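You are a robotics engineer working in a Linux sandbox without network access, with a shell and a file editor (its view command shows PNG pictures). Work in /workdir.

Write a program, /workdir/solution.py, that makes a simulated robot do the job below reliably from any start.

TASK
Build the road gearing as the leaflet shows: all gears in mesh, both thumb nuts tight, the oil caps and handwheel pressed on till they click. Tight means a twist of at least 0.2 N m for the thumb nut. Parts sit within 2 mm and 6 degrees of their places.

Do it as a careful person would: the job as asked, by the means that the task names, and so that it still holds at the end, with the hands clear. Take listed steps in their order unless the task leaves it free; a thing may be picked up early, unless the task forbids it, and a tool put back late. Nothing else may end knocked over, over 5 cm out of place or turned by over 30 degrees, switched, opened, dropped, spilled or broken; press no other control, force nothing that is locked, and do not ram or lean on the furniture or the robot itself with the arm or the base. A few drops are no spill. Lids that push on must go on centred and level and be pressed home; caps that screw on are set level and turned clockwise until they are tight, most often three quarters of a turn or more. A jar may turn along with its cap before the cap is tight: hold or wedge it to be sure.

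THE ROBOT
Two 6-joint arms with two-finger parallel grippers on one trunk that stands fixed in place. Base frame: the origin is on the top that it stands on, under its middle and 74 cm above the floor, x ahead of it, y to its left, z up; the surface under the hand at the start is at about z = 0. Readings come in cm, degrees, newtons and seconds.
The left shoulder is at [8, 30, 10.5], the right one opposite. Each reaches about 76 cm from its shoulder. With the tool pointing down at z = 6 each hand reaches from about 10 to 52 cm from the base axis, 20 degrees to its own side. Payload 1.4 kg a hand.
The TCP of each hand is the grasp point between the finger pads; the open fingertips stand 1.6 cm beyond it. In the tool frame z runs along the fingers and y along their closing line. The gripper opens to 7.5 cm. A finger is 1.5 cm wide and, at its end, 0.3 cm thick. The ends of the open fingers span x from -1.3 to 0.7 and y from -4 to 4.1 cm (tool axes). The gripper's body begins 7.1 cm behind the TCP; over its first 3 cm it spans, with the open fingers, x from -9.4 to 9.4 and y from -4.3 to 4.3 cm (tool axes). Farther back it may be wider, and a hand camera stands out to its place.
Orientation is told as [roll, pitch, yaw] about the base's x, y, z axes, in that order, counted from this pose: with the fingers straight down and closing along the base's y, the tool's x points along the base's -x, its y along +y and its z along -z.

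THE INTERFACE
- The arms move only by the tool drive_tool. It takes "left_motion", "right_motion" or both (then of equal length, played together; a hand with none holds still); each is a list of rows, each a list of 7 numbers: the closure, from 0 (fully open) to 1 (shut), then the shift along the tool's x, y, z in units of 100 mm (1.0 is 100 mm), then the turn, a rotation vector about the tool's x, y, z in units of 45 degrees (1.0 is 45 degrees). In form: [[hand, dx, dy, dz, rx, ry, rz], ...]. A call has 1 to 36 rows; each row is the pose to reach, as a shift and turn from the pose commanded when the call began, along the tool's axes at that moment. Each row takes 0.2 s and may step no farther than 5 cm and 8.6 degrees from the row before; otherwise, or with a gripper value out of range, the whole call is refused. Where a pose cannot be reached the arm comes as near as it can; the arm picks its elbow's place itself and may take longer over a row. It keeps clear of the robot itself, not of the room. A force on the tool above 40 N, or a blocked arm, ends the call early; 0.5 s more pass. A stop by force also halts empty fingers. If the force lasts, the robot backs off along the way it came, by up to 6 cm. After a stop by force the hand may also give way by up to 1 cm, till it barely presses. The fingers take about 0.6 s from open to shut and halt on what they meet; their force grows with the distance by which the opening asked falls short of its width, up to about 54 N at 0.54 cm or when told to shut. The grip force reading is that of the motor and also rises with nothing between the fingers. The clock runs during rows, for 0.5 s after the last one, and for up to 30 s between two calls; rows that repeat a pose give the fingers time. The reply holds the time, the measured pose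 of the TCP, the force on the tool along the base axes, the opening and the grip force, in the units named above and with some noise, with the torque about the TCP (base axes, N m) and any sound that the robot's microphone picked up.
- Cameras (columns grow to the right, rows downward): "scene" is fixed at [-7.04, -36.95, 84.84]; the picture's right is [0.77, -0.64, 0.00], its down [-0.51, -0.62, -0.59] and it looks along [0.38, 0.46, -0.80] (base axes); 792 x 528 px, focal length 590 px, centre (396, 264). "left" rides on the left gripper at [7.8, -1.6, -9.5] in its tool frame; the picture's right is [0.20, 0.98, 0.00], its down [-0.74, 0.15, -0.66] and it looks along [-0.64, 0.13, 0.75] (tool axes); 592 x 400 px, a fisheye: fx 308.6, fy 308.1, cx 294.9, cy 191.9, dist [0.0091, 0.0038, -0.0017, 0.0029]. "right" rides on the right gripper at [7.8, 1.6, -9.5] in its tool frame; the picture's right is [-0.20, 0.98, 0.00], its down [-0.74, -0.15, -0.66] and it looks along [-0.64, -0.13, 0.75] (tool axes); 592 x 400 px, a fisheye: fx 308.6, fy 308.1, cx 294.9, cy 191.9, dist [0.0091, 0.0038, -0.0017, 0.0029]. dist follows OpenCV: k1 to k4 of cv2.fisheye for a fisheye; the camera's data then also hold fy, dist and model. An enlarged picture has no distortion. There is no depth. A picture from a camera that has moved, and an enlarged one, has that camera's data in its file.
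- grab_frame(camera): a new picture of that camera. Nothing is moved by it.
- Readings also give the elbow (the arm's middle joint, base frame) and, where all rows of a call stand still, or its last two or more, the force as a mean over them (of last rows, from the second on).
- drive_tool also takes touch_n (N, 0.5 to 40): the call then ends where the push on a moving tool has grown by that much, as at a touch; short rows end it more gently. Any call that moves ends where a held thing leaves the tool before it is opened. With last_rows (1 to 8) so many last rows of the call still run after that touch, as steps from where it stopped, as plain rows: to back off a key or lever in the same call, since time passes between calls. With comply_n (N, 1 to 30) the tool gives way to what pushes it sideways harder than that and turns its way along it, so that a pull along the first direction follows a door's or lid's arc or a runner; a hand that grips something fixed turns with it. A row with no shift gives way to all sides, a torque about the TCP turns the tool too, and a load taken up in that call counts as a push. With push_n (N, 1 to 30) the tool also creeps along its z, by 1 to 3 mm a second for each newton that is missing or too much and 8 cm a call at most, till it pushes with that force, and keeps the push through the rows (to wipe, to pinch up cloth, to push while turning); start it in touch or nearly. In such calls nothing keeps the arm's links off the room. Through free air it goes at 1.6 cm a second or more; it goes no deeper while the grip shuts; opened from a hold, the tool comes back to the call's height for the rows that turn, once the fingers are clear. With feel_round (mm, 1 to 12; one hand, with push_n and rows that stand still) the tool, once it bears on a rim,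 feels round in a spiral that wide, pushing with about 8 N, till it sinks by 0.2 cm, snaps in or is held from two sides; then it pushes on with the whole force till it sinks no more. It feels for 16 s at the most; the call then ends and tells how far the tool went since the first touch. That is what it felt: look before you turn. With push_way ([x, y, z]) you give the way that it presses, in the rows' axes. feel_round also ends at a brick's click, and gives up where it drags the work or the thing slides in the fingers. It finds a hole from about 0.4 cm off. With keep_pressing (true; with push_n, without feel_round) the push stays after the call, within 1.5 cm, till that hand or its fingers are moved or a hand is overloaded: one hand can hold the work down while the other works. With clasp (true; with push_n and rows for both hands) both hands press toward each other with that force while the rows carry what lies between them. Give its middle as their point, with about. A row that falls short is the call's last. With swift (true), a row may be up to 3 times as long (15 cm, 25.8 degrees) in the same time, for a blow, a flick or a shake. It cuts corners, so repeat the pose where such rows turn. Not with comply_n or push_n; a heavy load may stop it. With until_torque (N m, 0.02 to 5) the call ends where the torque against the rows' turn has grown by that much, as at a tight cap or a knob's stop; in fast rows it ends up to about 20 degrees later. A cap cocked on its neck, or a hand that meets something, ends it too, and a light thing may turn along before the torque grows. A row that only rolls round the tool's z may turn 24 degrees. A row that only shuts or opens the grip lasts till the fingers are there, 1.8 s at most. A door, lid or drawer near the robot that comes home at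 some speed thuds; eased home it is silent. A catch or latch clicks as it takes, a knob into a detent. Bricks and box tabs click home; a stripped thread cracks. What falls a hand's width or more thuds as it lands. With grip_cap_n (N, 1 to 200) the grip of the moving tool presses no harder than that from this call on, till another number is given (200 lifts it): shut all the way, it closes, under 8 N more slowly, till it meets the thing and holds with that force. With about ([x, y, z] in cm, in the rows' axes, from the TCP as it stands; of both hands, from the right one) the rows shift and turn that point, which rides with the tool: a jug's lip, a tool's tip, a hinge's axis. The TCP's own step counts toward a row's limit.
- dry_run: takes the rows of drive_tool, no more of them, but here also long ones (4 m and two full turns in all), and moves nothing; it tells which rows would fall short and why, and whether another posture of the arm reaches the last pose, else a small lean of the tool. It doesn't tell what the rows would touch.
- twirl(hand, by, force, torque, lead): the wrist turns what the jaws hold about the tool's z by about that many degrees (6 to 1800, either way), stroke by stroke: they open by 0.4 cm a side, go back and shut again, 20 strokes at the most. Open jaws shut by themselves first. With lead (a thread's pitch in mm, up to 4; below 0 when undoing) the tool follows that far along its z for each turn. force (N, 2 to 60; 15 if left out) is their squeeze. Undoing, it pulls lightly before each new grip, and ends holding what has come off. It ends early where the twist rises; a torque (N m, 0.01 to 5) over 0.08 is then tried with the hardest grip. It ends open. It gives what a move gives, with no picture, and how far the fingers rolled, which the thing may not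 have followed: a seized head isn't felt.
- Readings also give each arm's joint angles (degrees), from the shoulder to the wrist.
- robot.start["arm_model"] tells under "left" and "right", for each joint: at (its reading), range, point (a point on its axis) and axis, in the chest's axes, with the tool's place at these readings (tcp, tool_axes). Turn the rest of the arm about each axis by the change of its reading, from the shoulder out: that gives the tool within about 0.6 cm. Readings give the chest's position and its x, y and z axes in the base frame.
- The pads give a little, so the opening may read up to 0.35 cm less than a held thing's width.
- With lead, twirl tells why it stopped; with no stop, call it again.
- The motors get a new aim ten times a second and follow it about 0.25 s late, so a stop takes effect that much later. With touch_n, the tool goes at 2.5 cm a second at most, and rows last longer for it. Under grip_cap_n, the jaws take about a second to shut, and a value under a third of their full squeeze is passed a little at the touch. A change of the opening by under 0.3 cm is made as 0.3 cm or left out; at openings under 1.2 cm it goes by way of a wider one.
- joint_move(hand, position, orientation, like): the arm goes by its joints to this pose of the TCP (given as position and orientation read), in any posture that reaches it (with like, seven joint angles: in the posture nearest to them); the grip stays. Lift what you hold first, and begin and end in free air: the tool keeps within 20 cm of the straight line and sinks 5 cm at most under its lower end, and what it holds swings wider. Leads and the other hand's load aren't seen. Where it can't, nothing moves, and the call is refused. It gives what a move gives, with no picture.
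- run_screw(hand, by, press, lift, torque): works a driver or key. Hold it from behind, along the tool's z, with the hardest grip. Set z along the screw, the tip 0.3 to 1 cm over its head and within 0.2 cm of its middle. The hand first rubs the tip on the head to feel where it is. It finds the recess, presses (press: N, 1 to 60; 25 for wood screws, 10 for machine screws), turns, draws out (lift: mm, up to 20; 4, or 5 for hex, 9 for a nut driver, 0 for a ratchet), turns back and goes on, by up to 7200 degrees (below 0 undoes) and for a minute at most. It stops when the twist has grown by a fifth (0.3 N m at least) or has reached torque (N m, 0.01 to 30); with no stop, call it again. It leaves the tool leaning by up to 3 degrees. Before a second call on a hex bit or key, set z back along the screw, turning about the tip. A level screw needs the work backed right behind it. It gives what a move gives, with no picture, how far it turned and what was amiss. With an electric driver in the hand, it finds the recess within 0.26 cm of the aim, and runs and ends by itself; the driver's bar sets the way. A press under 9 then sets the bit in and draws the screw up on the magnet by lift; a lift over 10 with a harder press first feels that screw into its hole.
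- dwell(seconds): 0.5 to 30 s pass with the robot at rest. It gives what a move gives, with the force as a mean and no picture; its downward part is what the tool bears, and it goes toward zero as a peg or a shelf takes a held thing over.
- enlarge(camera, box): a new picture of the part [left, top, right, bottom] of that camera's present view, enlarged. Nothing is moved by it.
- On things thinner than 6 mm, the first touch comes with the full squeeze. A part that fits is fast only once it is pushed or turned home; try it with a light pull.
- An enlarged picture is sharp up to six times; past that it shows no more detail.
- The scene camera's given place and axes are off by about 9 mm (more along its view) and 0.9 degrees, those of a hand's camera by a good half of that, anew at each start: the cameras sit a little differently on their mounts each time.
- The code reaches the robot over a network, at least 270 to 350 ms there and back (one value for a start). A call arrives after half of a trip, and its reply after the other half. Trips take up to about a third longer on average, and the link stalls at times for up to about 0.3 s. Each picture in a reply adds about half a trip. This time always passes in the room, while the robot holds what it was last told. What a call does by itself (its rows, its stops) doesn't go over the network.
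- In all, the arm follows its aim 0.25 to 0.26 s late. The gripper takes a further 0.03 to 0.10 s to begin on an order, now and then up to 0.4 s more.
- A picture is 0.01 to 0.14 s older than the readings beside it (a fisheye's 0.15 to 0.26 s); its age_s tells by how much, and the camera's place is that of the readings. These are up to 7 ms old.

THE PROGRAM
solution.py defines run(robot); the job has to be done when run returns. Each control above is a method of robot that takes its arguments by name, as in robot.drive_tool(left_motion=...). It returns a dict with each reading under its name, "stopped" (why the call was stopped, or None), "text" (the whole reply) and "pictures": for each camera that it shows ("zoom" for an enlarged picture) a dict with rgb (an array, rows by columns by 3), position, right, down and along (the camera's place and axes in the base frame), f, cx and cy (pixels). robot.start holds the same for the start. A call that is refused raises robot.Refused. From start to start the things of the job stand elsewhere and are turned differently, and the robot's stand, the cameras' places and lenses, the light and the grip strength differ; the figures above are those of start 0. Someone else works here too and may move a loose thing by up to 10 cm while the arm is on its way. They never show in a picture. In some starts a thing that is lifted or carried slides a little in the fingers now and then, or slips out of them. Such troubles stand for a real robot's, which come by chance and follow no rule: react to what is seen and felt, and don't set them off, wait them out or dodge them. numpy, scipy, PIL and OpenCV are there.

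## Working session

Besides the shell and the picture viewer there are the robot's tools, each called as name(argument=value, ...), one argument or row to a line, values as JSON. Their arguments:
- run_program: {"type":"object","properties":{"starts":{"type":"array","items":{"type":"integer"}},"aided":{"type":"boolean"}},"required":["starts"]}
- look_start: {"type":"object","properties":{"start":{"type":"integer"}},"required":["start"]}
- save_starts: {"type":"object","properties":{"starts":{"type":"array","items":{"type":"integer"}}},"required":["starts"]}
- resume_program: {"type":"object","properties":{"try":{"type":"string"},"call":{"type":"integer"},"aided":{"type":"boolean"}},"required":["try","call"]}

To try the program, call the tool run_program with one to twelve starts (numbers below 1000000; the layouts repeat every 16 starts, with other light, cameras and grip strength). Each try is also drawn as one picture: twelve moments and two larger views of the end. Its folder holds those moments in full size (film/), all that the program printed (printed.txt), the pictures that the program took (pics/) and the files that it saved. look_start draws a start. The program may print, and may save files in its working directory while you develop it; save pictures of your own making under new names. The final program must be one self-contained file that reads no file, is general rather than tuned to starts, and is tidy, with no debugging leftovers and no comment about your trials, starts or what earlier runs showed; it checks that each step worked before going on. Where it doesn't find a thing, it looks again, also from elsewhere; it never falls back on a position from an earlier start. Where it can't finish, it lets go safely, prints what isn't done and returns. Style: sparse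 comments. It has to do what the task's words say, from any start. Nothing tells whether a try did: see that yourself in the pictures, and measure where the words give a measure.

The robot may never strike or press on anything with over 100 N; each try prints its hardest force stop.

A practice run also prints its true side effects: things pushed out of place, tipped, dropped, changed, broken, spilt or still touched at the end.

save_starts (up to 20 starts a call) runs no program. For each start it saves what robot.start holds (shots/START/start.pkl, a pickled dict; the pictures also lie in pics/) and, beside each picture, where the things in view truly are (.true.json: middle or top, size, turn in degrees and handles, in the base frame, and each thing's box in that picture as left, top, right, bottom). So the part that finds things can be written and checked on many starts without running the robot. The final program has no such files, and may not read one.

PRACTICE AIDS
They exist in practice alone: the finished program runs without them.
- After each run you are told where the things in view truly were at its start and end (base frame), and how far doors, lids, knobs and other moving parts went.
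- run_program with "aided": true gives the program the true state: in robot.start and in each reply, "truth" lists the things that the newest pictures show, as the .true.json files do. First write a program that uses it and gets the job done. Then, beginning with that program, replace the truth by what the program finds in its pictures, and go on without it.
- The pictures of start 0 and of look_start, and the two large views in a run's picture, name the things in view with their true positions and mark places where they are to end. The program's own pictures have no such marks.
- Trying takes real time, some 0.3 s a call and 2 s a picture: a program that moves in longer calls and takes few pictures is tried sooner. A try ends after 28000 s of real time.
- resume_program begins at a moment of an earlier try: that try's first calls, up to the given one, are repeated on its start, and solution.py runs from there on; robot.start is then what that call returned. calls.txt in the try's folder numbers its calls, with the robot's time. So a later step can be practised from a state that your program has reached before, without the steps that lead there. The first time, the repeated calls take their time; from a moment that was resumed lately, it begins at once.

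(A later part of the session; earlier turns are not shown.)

View /workdir/v/a.png

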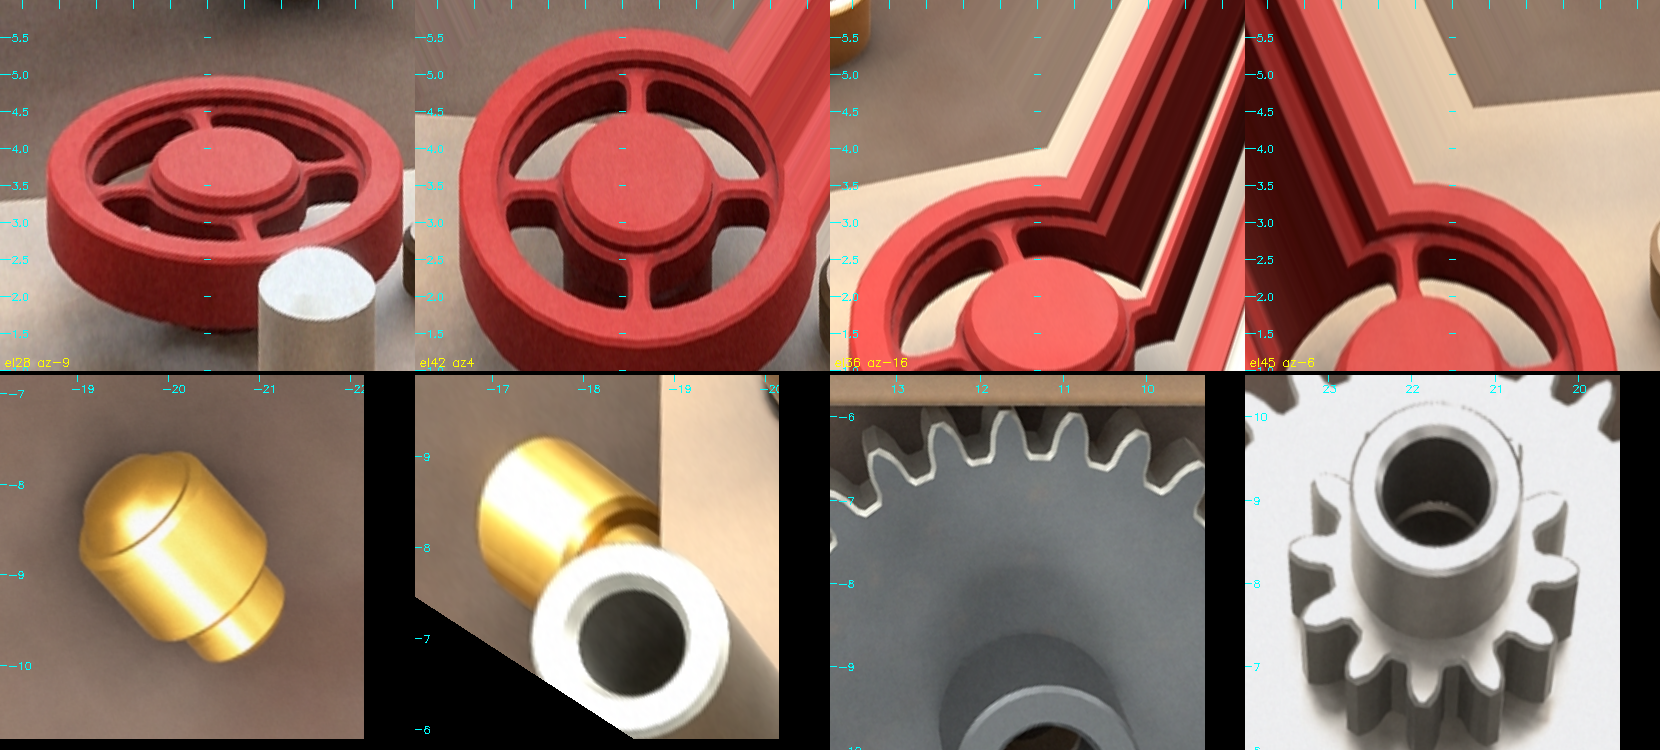

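```bash
cd /workdir; ls -la . src exp; wc -l src/*.py
```

```text
.:
total 96
drwxr-xr-x 10 agent agent  4096 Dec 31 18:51 .
drwxr-xr-x 22 root  root   4096 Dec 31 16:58 ..
drwxr-xr-x  2 agent agent  4096 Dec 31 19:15 __pycache__
-rw-r--r--  1 agent agent  1020 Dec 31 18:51 dev.py
-rw-r--r--  1 agent agent   160 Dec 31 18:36 dev0.py
drwxr-xr-x  2 agent agent  4096 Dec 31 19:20 exp
-rwxr-xr-x  1 agent agent   111 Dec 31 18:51 mk
drwxr-xr-x  2 agent agent  4096 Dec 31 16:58 pics
-rwxr-xr-x  1 agent agent   124 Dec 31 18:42 py
drwxr-xr-x 20 agent agent  4096 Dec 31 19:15 runs
drwxr-xr-x 18 agent agent  4096 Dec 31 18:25 shots
-rw-r--r--  1 agent agent 30729 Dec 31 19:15 solution.py
drwxr-xr-x  2 agent agent  4096 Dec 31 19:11 src
drwxr-xr-x  3 agent agent  4096 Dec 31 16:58 start0
-rw-r--r--  1 agent agent   729 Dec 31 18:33 tools.py
drwxr-xr-x  2 agent agent  4096 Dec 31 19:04 v

exp:
total 124
drwxr-xr-x  2 agent agent 4096 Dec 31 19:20 .
drwxr-xr-x 10 agent agent 4096 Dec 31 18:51 ..
-rw-r--r--  1 agent agent  195 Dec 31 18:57 a1.py
-rw-r--r--  1 agent agent  725 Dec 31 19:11 a10.py
-rw-r--r--  1 agent agent  967 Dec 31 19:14 a11.py
-rw-r--r--  1 agent agent  501 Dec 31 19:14 a12.py
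-rw-r--r--  1 agent agent 1417 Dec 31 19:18 a13.py
-rw-r--r--  1 agent agent 1951 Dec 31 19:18 a14.py
-rw-r--r--  1 agent agent  552 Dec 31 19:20 a15.py
-rw-r--r--  1 agent agent  374 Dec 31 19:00 a2.py
-rw-r--r--  1 agent agent 1178 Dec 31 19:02 a3.py
-rw-r--r--  1 agent agent  820 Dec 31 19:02 a4.py
-rw-r--r--  1 agent agent  808 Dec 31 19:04 a5.py
-rw-r--r--  1 agent agent 1426 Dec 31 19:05 a6.py
-rw-r--r--  1 agent agent  457 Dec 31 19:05 a7.py
-rw-r--r--  1 agent agent 1001 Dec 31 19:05 a8.py
-rw-r--r--  1 agent agent  497 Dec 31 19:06 a9.py
-rw-r--r--  1 agent agent 3598 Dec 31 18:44 ba.py
-rw-r--r--  1 agent agent 1627 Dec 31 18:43 ba2.py
-rw-r--r--  1 agent agent 3613 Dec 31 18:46 ba3.py
-rw-r--r--  1 agent agent  432 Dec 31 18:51 devlib.py
-rw-r--r--  1 agent agent  838 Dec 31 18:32 e1.py
-rw-r--r--  1 agent agent 1266 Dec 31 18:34 e2.py
-rw-r--r--  1 agent agent 1394 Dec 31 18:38 e3.py
-rw-r--r--  1 agent agent 2886 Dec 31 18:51 e4.py
-rw-r--r--  1 agent agent 3649 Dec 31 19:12 e5.py
-rw-r--r--  1 agent agent 1509 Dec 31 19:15 e6.py
-rw-r--r--  1 agent agent 1978 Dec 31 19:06 ffit.py
-rw-r--r--  1 agent agent 2587 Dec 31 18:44 kfit.py
-rw-r--r--  1 agent agent 2080 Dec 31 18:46 kfit2.py
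-rw-r--r--  1 agent agent 3152 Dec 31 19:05 prof.py

src:
total 60
drwxr-xr-x  2 agent agent 4096 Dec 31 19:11 .
drwxr-xr-x 10 agent agent 4096 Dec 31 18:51 ..
-rw-r--r--  1 agent agent 2907 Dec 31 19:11 10_math.py
-rw-r--r--  1 agent agent 1916 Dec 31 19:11 20_kin.py
-rw-r--r--  1 agent agent 3899 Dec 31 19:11 25_solid.py
-rw-r--r--  1 agent agent 8767 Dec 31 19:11 30_view.py
-rw-r--r--  1 agent agent 2258 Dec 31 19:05 40_bed.py
-rw-r--r--  1 agent agent 9041 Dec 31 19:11 50_arm.py
-rw-r--r--  1 agent agent 2138 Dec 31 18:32 base0.py
-rw-r--r--  1 agent agent 2567 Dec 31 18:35 cam.py
-rw-r--r--  1 agent agent 2937 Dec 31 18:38 kin0.py
  123 src/10_math.py
   43 src/20_kin.py
   93 src/25_solid.py
  193 src/30_view.py
   53 src/40_bed.py
  185 src/50_arm.py
   48 src/base0.py
   62 src/cam.py
   56 src/kin0.py
  856 total
```

```bash
cd /workdir; cat src/0*.py 2>/dev/null; cat src/10_math.py src/20_kin.py src/25_solid.py
```

```text
"""Builds the road gearing of the leaflet with two arms and their hand cameras.

Lengths are in cm. The world frame lies on the table under the middle of the bed plate,
with y along the row of bushes toward the pinion end.
"""
import copy
import itertools
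from dataclasses import dataclass, field

import cv2
import numpy as np
from scipy.ndimage import gaussian_filter1d
from scipy.spatial.transform import Rotation

cv2.setNumThreads(1)
EX, EY, EZ = np.eye(3)
DOWN = np.diag([-1.0, 1.0, -1.0])
DEG = np.pi / 180


class Trouble(Exception):
    """A step did not work."""


# ---------------------------------------------------------------- geometry

def norm(v):
    return np.linalg.norm(v, axis=-1)


def unit(v):
    v = np.asarray(v, float)
    return v / np.maximum(norm(v), 1e-12)[..., None]


def rot(v):
    v = np.asarray(v, float)
    if v.ndim == 1:
        return cv2.Rodrigues(v)[0]
    return Rotation.from_rotvec(v.reshape(-1, 3)).as_matrix().reshape(v.shape + (3,))


def spin(axis, angle):
    return rot(np.multiply.outer(angle, axis))


def rotvec(R):
    return Rotation.from_matrix(R).as_rotvec()


def pose(R=np.eye(3), p=(0, 0, 0)):
    R, p = np.asarray(R, float), np.asarray(p, float)
    T = np.zeros(np.broadcast_shapes(R.shape[:-2], p.shape[:-1]) + (4, 4))
    T[..., :3, :3], T[..., :3, 3], T[..., 3, 3] = R, p, 1
    return T


def inv(T):
    R = np.swapaxes(T[..., :3, :3], -1, -2)
    return pose(R, -(R @ T[..., :3, 3:])[..., 0])


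def apply(T, X):
    X = np.asarray(X, float)
    if X.ndim == 1:
        return T[..., :3, :3] @ X + T[..., :3, 3]
    return X @ np.swapaxes(T[..., :3, :3], -1, -2) + T[..., None, :3, 3]


def twist(d):
    d = np.asarray(d, float)
    return pose(rot(d[..., 3:]), d[..., :3])


def untwist(T):
    return np.concatenate([T[..., :3, 3], rotvec(T[..., :3, :3])], -1)


def shifted(T, v):
    return pose(p=v) @ T


def turned(T, about, axis, angle):
    return pose(p=about) @ pose(spin(axis, angle)) @ pose(p=-np.asarray(about, float)) @ T


def aligning(a, b):
    c = np.cross(a, b)
    s = norm(c)
    if s < 1e-9:
        return np.eye(3) if np.dot(a, b) > 0 else spin(unit(np.cross(a, [0.6, 0.8, 0.0])), np.pi)
    return rot(c / s * np.arctan2(s, np.dot(a, b)))


def angle_between(a, b):
    return np.arccos(np.clip(np.dot(unit(a), unit(b)), -1, 1))


def wrap(a, period=2 * np.pi):
    return (a + period / 2) % period - period / 2


def heading(v):
    return np.arctan2(v[..., 1], v[..., 0])


def ring(a):
    return np.stack([np.cos(a), np.sin(a), np.zeros_like(a)], -1)


def around(n):
    return np.arange(n) * (2 * np.pi / n)


def grid(*axes):
    return np.stack(np.meshgrid(*axes, indexing='ij'), -1).reshape(-1, len(axes))


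def tool_pose(p, yaw, pitch=0.0):
    """Fingers down, then pitched about their closing line (below 0: the camera goes lower)."""
    return pose(spin(EZ, yaw) @ spin(EY, pitch) @ DOWN, p)


# ---------------------------------------------------------------- kinematics

UPPER, FORE, BEND, WRIST, SHOULDER = 26.4, 25.224, 13.76 * DEG, 7.4, 2.0
TCP = np.array([4.4, 0.0, 16.63])


def joints_to_pose(q):
    """Tool pose in the frame of the arm's first joint."""
    q0, q1, q2, q3, q4, q5 = np.moveaxis(np.asarray(q, float), -1, 0)
    a, b = q1 + q2 - BEND, q1 + q2 + q3
    r = SHOULDER + UPPER * np.sin(q1) + FORE * np.sin(a) + WRIST * np.sin(b)
    z = UPPER * np.cos(q1) + FORE * np.cos(a) + WRIST * np.cos(b)
    R = spin(EZ, q0) @ spin(EY, b - np.pi) @ spin(EX, q4) @ spin(EZ, q5) @ DOWN
    return pose(R, np.stack([r * np.cos(q0), r * np.sin(q0), z], -1) + R @ TCP)


def pose_to_joints(T):
    W = T[..., :3, 3] - T[..., :3, :3] @ TCP
    q0 = heading(W)
    R = spin(EZ, -q0) @ T[..., :3, :3] @ DOWN
    b = np.arctan2(R[..., 0, 2], R[..., 2, 2])
    q4 = -np.arcsin(np.clip(R[..., 1, 2], -1, 1))
    q5 = np.arctan2(R[..., 1, 0], R[..., 1, 1])
    r, z = norm(W[..., :2]) - SHOULDER + WRIST * np.sin(b), W[..., 2] + WRIST * np.cos(b)
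    c = (r * r + z * z - UPPER ** 2 - FORE ** 2) / (2 * UPPER * FORE)
    e = np.arccos(np.where(np.abs(c) < 1, c, np.nan))
    q1 = np.arctan2(r, z) - np.arctan2(FORE * np.sin(e), UPPER + FORE * np.cos(e))
    return np.stack([q0, q1, e + BEND, b + np.pi - q1 - e - BEND, q4, q5], -1)


def limb_points(q):
    """Points along the upper arm, the forearm and the wrist."""
    q0, q1, q2, q3 = np.moveaxis(np.asarray(q, float), -1, 0)[:4]
    out, points = ring(q0), []
    p = SHOULDER * out
    for angle, length, marks in ((q1, UPPER, (0.6, 0.8, 1)), (q1 + q2 - BEND, FORE, (0.2, 0.4, 0.6, 0.8, 1)),
                                 (q1 + q2 + q3, WRIST, (0.5, 1))):
        link = length * (np.sin(angle)[..., None] * out + np.cos(angle)[..., None] * EZ)
        points += [p + m * link for m in marks]
        p = p + link
    return np.stack(points, -2)


# ---------------------------------------------------------------- solids

def slab(middle, half, corner=0.0):
    """An upright box with rounded corners, as a row of a Solid."""
    return pose(p=middle), np.array([*half, corner], float)


def drum(radius, low, high, x=0.0, y=0.0):
    return slab([x, y, (low + high) / 2], [radius, radius, (high - low) / 2], radius)


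class Solid:
    """A union of slabs."""

    def __init__(self, slabs):
        self.slabs = list(slabs)
        self.T = np.array([s[0] for s in self.slabs]).reshape(-1, 4, 4)
        self.size = np.array([s[1] for s in self.slabs]).reshape(-1, 4)

    def __add__(self, other):
        return Solid(self.slabs + other.slabs)

    def at(self, T):
        return Solid(zip(T @ self.T, self.size))

    def corners(self):
        for T, (x, y, z, r) in zip(self.T, self.size):
            n = ring(around(12) + 0.26)
            rim = np.sign(n) * [x - r, y - r, 0] + 1.03 * r * n
            yield apply(T, np.concatenate([rim - z * EZ, rim + z * EZ]))

    def distance(self, X, far=6.0):
        """Signed distance of the points X, up to far."""
        P = np.asarray(X, np.float32).reshape(-1, 3).T.copy()
        out = np.full(P.shape[1], far, np.float32)
        reach = (np.abs(self.T[:, :3, :3]) @ self.size[:, :3, None])[..., 0] + far
        low, high = self.T[:, :3, 3] - reach, self.T[:, :3, 3] + reach
        for k in np.flatnonzero((low < P.max(1)).all(1) & (high > P.min(1)).all(1)):
            near = np.flatnonzero((P[2] < high[k, 2]) & (P[1] > low[k, 1]) & (P[1] < high[k, 1])
                                  & (P[0] > low[k, 0]) & (P[0] < high[k, 0]))
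            T, (x, y, z, r) = self.T[k].astype(np.float32), self.size[k].astype(np.float32)
            a, b, c = np.abs(T[:3, :3].T @ (P[:, near] - T[:3, 3:]))
            out[near] = np.minimum(out[near], corner_distance(corner_distance(a - x + r, b - y + r) - r, c - z))
        return out.reshape(np.shape(X)[:-1])


def corner_distance(a, b):
    return np.sqrt(np.maximum(a, 0) ** 2 + np.maximum(b, 0) ** 2) + np.minimum(np.maximum(a, b), 0)


# ---------------------------------------------------------------- the hand, in the tool frame

FULL_GAP, TIP, FRONT = 7.5, 1.6, 0.63


def finger_back(z):
    return np.interp(z, [-5.4, -4.8, -3.7, -2, 0, TIP], [-9.6, -7.5, -5.6, -3.7, -1.9, -0.55])


def finger_thickness(z):
    return np.interp(z, [-4.8, -3.5, -1.18, 1.5], [2.25, 1.75, 0.772, 0.29])


def in_fingers(X, gap, margin):
    x, y, z = X[..., 0], np.abs(X[..., 1]) - gap / 2, X[..., 2]
    return ((z < TIP + margin) & (x < FRONT + margin) & (x > finger_back(z) - margin)
            & ((y > -margin) | (z < -6.3)) & (y < finger_thickness(z) + margin))


def hand_hulls(gap):
    """Convex pieces that cover what the hand's camera sees of the hand."""
    for side in (-1, 1):
        for levels in ((TIP, -1.2), (-1.2, -3.7), (-3.7, -5.4, -6.6)):
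            yield np.array([[x, side * (gap / 2 + t), z] for z in levels
                            for x in (FRONT, finger_back(z)) for t in (0, finger_thickness(z))])
    yield grid([-9.6, 1.0], np.linspace(-6.5, 6.5, 5), [-6.3, -9.0])


def hand_balls(gap):
    """Rows of x, y, z and radius that fill the fingers, the gripper's body and the camera."""
    balls = []
    for z in (1.45, 1.0, 0.5, 0.0, -0.6, -1.3, -2.1, -3.0, -4.0, -5.0, -6.0):
        r = finger_thickness(z) / 2
        a, b = finger_back(z + 0.7 * r) + r, FRONT - r
        xs = np.linspace(a, b, int((b - a) / max(0.45, 1.4 * r)) + 2)
        balls.append(grid(xs, [-gap / 2 - r, gap / 2 + r], [z], [r]))
    balls.append(grid(np.linspace(-8.4, -0.6, 5), np.linspace(-3.2, 3.2, 4), [-7.9], [1.4]))
    balls.append(grid([-4.4], [0], [-11.5, -14, -17], [3.6]))
    balls.append(grid([1, 3, 5], [0], [-11.5], [1.6]))
    balls.append(grid([8.3], [-1.3, 1.3], [-10.2], [2.0]))
    return np.concatenate(balls)
```

```bash
cd /workdir; cat src/30_view.py src/40_bed.py
```

```text
# ---------------------------------------------------------------- pictures

class View:
    """A picture with its lens model; T is the camera's pose in the world."""

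    def __init__(self, pic):
        self.img = np.asarray(pic['rgb'], np.float32)
        self.h, self.w = self.img.shape[:2]
        u, _, vt = np.linalg.svd(np.array([pic['right'], pic['down'], pic['along']], float).T)
        self.read = self.T = pose(u @ vt, pic['position'])
        self.f = np.array([pic['f'], pic.get('fy', pic['f'])], float)
        self.k = np.array(pic['dist'], float) if pic.get('model') == 'fisheye' else None
        self.c = np.array([pic['cx'], pic['cy']], float) - 0.5
        self.hidden = np.zeros((self.h, self.w), np.uint8)
        self.tensors = {}

    def pixels(self, P):
        if self.k is None:
            return self.c + self.f * P[..., :2] / np.maximum(P[..., 2:], 0.3)
        r = np.maximum(norm(P[..., :2]), 1e-9)
        a = np.arctan2(r, P[..., 2])
        s, k = np.minimum(a * a, 1.7), self.k
        d = a * (1 + s * (k[0] + s * (k[1] + s * (k[2] + s * k[3]))))
        return self.c + self.f * P[..., :2] * (d / r)[..., None]

    def project(self, X):
        return self.pixels(apply(inv(self.T), X))

    def rays(self, uv):
        q = (np.asarray(uv, float) - self.c) / self.f
        if self.k is None:
            return unit(np.concatenate([q, np.ones_like(q[..., :1])], -1)) @ self.T[:3, :3].T
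        d = np.maximum(norm(q), 1e-9)
        a, k = d, self.k
        for _ in range(5):
            s = a * a
            a = d / (1 + s * (k[0] + s * (k[1] + s * (k[2] + s * k[3]))))
        return np.concatenate([q * (np.sin(a) / d)[..., None], np.cos(a)[..., None]], -1) @ self.T[:3, :3].T

    def on_plane(self, uv, z):
        d = self.rays(uv)
        return self.T[:3, 3] + d * ((z - self.T[2, 3]) / np.minimum(d[..., 2:], -1e-3))

    def scale(self, X):
        """Pixels per cm at X."""
        P = apply(inv(self.T), X)
        return self.f[0] / (norm(P) if self.k is not None else max(P[2], 1.0))

    def sample(self, uv, img=None):
        img = self.img if img is None else img
        flat = np.asarray(uv, np.float32).reshape(-1, 2)
        padded = np.concatenate([flat, np.zeros((-len(flat) % 512 + 512, 2), np.float32)]).reshape(-1, 512, 2)
        out = cv2.remap(img, padded, None, cv2.INTER_LINEAR, borderMode=cv2.BORDER_REPLICATE)
        return out.reshape((-1,) + img.shape[2:])[:len(flat)].reshape(np.shape(uv)[:-1] + img.shape[2:])

    def inside(self, uv, margin=2):
        return np.all((uv > margin) & (uv < np.array([self.w, self.h]) - 1 - margin), -1)

    def shows(self, uv, margin=2):
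        return self.inside(uv, margin) & (self.sample(uv, self.hidden) == 0)

    def paint(self, mask, X, grow=0, value=1):
        """Marks the convex hull of the world points X."""
        P = apply(inv(self.T), X)
        P = P[P[:, 2] > 0.5]
        if len(P) > 2:
            hull = cv2.convexHull(np.clip(self.pixels(P), -4000, 4000).round().astype(np.int32))
            cv2.fillConvexPoly(mask, hull, value)
            if grow >= 1:
                cv2.polylines(mask, [hull], True, value, int(2 * grow))

    def tensor(self, sigma):
        """Colour edge strength and direction as a doubled-angle vector."""
        sigma = 0.7 * 1.4 ** round(np.log(max(sigma, 0.7) / 0.7) / np.log(1.4))
        if sigma not in self.tensors:
            img = cv2.GaussianBlur(np.sqrt(self.img + 8), (0, 0), sigma)
            gx, gy = (cv2.Sobel(img, cv2.CV_32F, *d, scale=sigma / 8) for d in ((1, 0), (0, 1)))
            t = np.stack([(gx * gx - gy * gy).sum(2), 2 * (gx * gy).sum(2)], 2)
            m = np.sqrt(norm(t))[..., None] + 1e-6
            self.tensors[sigma] = t / (m * (m + EDGE_LEVEL)) * (self.hidden == 0)[..., None]
        return self.tensors[sigma]


EDGE_LEVEL = 0.25


@dataclass
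class Contour:
    """Points on a body's edges, their tangents, and (if known) the colour mix that falls across each."""
    X: np.ndarray
    D: np.ndarray
    mix: np.ndarray = None
    check: object = None


def image_normals(view, M, c):
    uv = view.pixels(apply(M, c.X))
    t = unit(view.pixels(apply(M, c.X + 0.01 * c.D)) - uv)
    return uv, np.stack([-t[:, 1], t[:, 0]], 1)


def trace(view, uv, n, reach, mix=None):
    """Offset along n and strength of the best edge near each point."""
    step = 0.5 if reach < 10 else 1.0
    s = np.arange(-np.ceil(reach) - 3, np.ceil(reach) + 3.01, step)
    line, t = uv[:, None] + s[None, :, None] * n[:, None], n[:, None, ::-1] * [1, -1]
    colours = sum(view.sample(line + k * t) for k in (-1.2, 0, 1.2)) / 3
    slope = gaussian_filter1d(colours, max(0.9, reach / 8) / step, axis=1, order=1) / step
    g = norm(slope) if mix is None else -(slope * mix[:, None]).sum(2)
    peak = np.zeros_like(g, bool)
    peak[:, 1:-1] = (g[:, 1:-1] >= g[:, :-2]) & (g[:, 1:-1] >= g[:, 2:]) & (np.abs(s[1:-1]) <= reach)
    merit = np.where(peak, np.maximum(g, 0) ** (0.6 if mix is None else 1) * np.exp(-0.7 * (s / reach) ** 2), 0)
    i, k = np.clip(merit.argmax(1), 1, len(s) - 2), np.arange(len(g))
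    a, b, c = g[k, i - 1], g[k, i], g[k, i + 1]
    sub = np.clip(0.5 * (a - c) / np.minimum(a - 2 * b + c, -1e-9), -1, 1)
    return s[i] + sub * step, np.where(merit[k, i] > 0, b, 0)


@dataclass
class Fit:
    T: np.ndarray
    cov: np.ndarray
    support: float
    count: int


def refine(view, T, frame, cov, contour, reaches, prior=None, noise=1.0):
    """Moves the body at world pose T till its edges meet the picture's; cov is of a twist in frame."""
    C, F = inv(view.T) @ frame, inv(frame) @ (T if prior is None else prior)
    d, info = untwist(inv(frame) @ T @ inv(F)), np.linalg.inv(cov)
    H, support, count = info, 0.0, 0
    for reach in reaches:
        M = C @ twist(d) @ F
        c = contour(view.T @ M)
        uv, n = image_normals(view, M, c)
        seen = view.shows(uv, reach / 2 + 2)
        if seen.sum() < 6:
            return Fit(T, cov, 0.0, 0)
        X, uv, n = c.X[seen], uv[seen], n[seen]
        offset, strength = trace(view, uv, n, reach, None if c.mix is None else c.mix[seen])
        found = uv + offset[:, None] * n
        weight = np.clip((strength - 1.0) / (strength + 3.0), 0, 1) * view.shows(found)
        if c.check:
            weight = weight * c.check(view, found, n, seen)
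        width = max(0.22 * reach, 0.4)
        for _ in range(4):
            steps = d + np.vstack([np.zeros(6), 1e-4 * np.eye(6)])
            e = ((view.pixels(apply(C @ twist(steps) @ F, X)) - found) * n).sum(-1)
            J, e = (e[1:] - e[0]).T / 1e-4, e[0]
            w = weight / (1 + (e / width) ** 2) ** 1.5 / max(noise, width) ** 2
            H = J.T @ (J * w[:, None]) + info
            d = d - np.linalg.solve(H, J.T @ (w * e) + info @ d)
        good = (weight > 0.2) & (np.abs(e) < max(0.45 * reach, 0.8))
        support, count = good.mean(), good.sum()
    return Fit(frame @ twist(d) @ F, np.linalg.inv(H), support, count)


def edge_scores(view, poses, c, sigma):
    """How well the contour lies on edges, for each of the similar world poses."""
    M = inv(view.T) @ poses
    _, n = image_normals(view, M[len(M) // 2], c)
    uv = view.pixels(apply(M, c.X))
    doubled = np.stack([n[:, 0] ** 2 - n[:, 1] ** 2, 2 * n[:, 0] * n[:, 1]], 1)
    value = (view.sample(uv, view.tensor(sigma)) * doubled).sum(-1)
    seen = view.shows(uv)
    return (value * seen).sum(1) / (seen.sum(1) + 0.15 * len(n) + 1)


def scatter(n):
    """Evenly spread points in the cube from -1 to 1 of six dimensions, the middle one at the centre."""
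    k = np.arange(n)[:, None] - n // 2
    return (0.5 + k * np.sqrt([2, 3, 5, 7, 11, 13])) % 1 * 2 - 1


def search(view, T, frame, c, span, count=500, rounds=2, keep=3):
    """The pose and score where the contour fits best, within twists of up to span in frame."""
    F, size = inv(frame) @ T, view.scale(frame[:3, 3])
    lever = np.sqrt((norm(apply(F, c.X)) ** 2).mean())
    seeds, span = np.zeros((1, 6)), np.asarray(span, float)
    for _ in range(rounds):
        widths = np.sort(span * [1, 1, 1, lever, lever, lever])[::-1] * 2 * size
        step = max((widths[:n].prod() / (count / len(seeds))) ** (1 / n) for n in (1, 2, 3))
        d = (seeds[:, None] + scatter(count // len(seeds)) * span).reshape(-1, 6)
        scores = edge_scores(view, frame @ twist(d) @ F, c, max(0.55 * step, 1.0))
        span = np.minimum(span, 1.1 * step / size / np.array([1, 1, 1, lever, lever, lever]))
        seeds, best = [], scores.max()
        for _ in range(keep):
            seeds.append(d[scores.argmax()])
            scores = np.where((np.abs(d - seeds[-1]) <= span + 1e-9).all(1), -9, scores)
        seeds = np.array(seeds)
    return frame @ twist(seeds[0]) @ F, best


# ---------------------------------------------------------------- the bed

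PLATE = np.array([4.585, 14.95, 2.6])
BUSH_Y = 0.495 + 5.1 * np.array([1.5, 0.5, -0.5, -1.5])
BUSH_TOP = PLATE[2] + 0.99
BOLTS = grid([-3.587, 3.587], [-13.95, 13.95], [PLATE[2] + 0.39])


def redness(c):
    return (c[..., 0] - c[..., 1]) / (c.sum(-1) + 30)


def bed_contour(view, fine=True):
    def contour(T):
        X, N = [], []
        for normal, n in ((EX, 70), (-EX, 70), (EY, 26), (-EY, 26)):
            along = np.abs(normal[[1, 0, 2]])
            X.append((normal + EZ + np.linspace(-0.96, 0.96, n)[:, None] * along) * PLATE)
            N.append(np.tile(normal, (n, 1)))
        rim = sum(map(len, X))
        if fine:
            for centres, r, n in ((grid([0], BUSH_Y, [BUSH_TOP]), 1.185, 28), (BOLTS, 0.528, 18)):
                X += [c + r * ring(around(n)) for c in centres]
                N += [ring(around(n))] * len(centres)
        X, N = np.concatenate(X), np.concatenate(N)
        c = Contour(X, np.cross(EZ, N))
        M = inv(view.T) @ T
        uv, n = image_normals(view, M, c)
        side = ((view.pixels(apply(M, X - 0.45 * EZ)) - uv) * n).sum(1)
        plate = np.arange(len(X)) < rim
        mix = np.where(plate[:, None], np.where((side[:, None] > 0) & fine, EX, EX - 1.3 * EY), EY)
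        keep = ~plate | (side < 0.2) | (side > 1.5) | (not fine)
        plate = plate[keep]

        def check(v, found, normal, seen):
            inner, outer = v.sample(found - 2.5 * normal), v.sample(found + 2.5 * normal)
            return np.where(plate[seen], (redness(inner) > 0.15) & (redness(v.sample(found - 6 * normal)) > 0.15)
                            & (outer[:, 0] > 1.05 * outer[:, 2]), redness(outer) > 0.1)
        return Contour(X[keep], c.D[keep], mix[keep], check)
    return contour


def sight_bed(view, cov, reaches):
    """Corrects view.T by the bed plate; cov is of a twist in the camera's frame."""
    start, T = view.T, np.eye(4)
    coarse = [r for r in reaches if r > 8]
    if coarse:
        T = refine(view, T, start, cov, bed_contour(view, False), coarse).T
    fit = refine(view, T, start, cov, bed_contour(view), reaches[len(coarse):], prior=np.eye(4), noise=0.7)
    fit.T = inv(fit.T) @ start
    return fit
```

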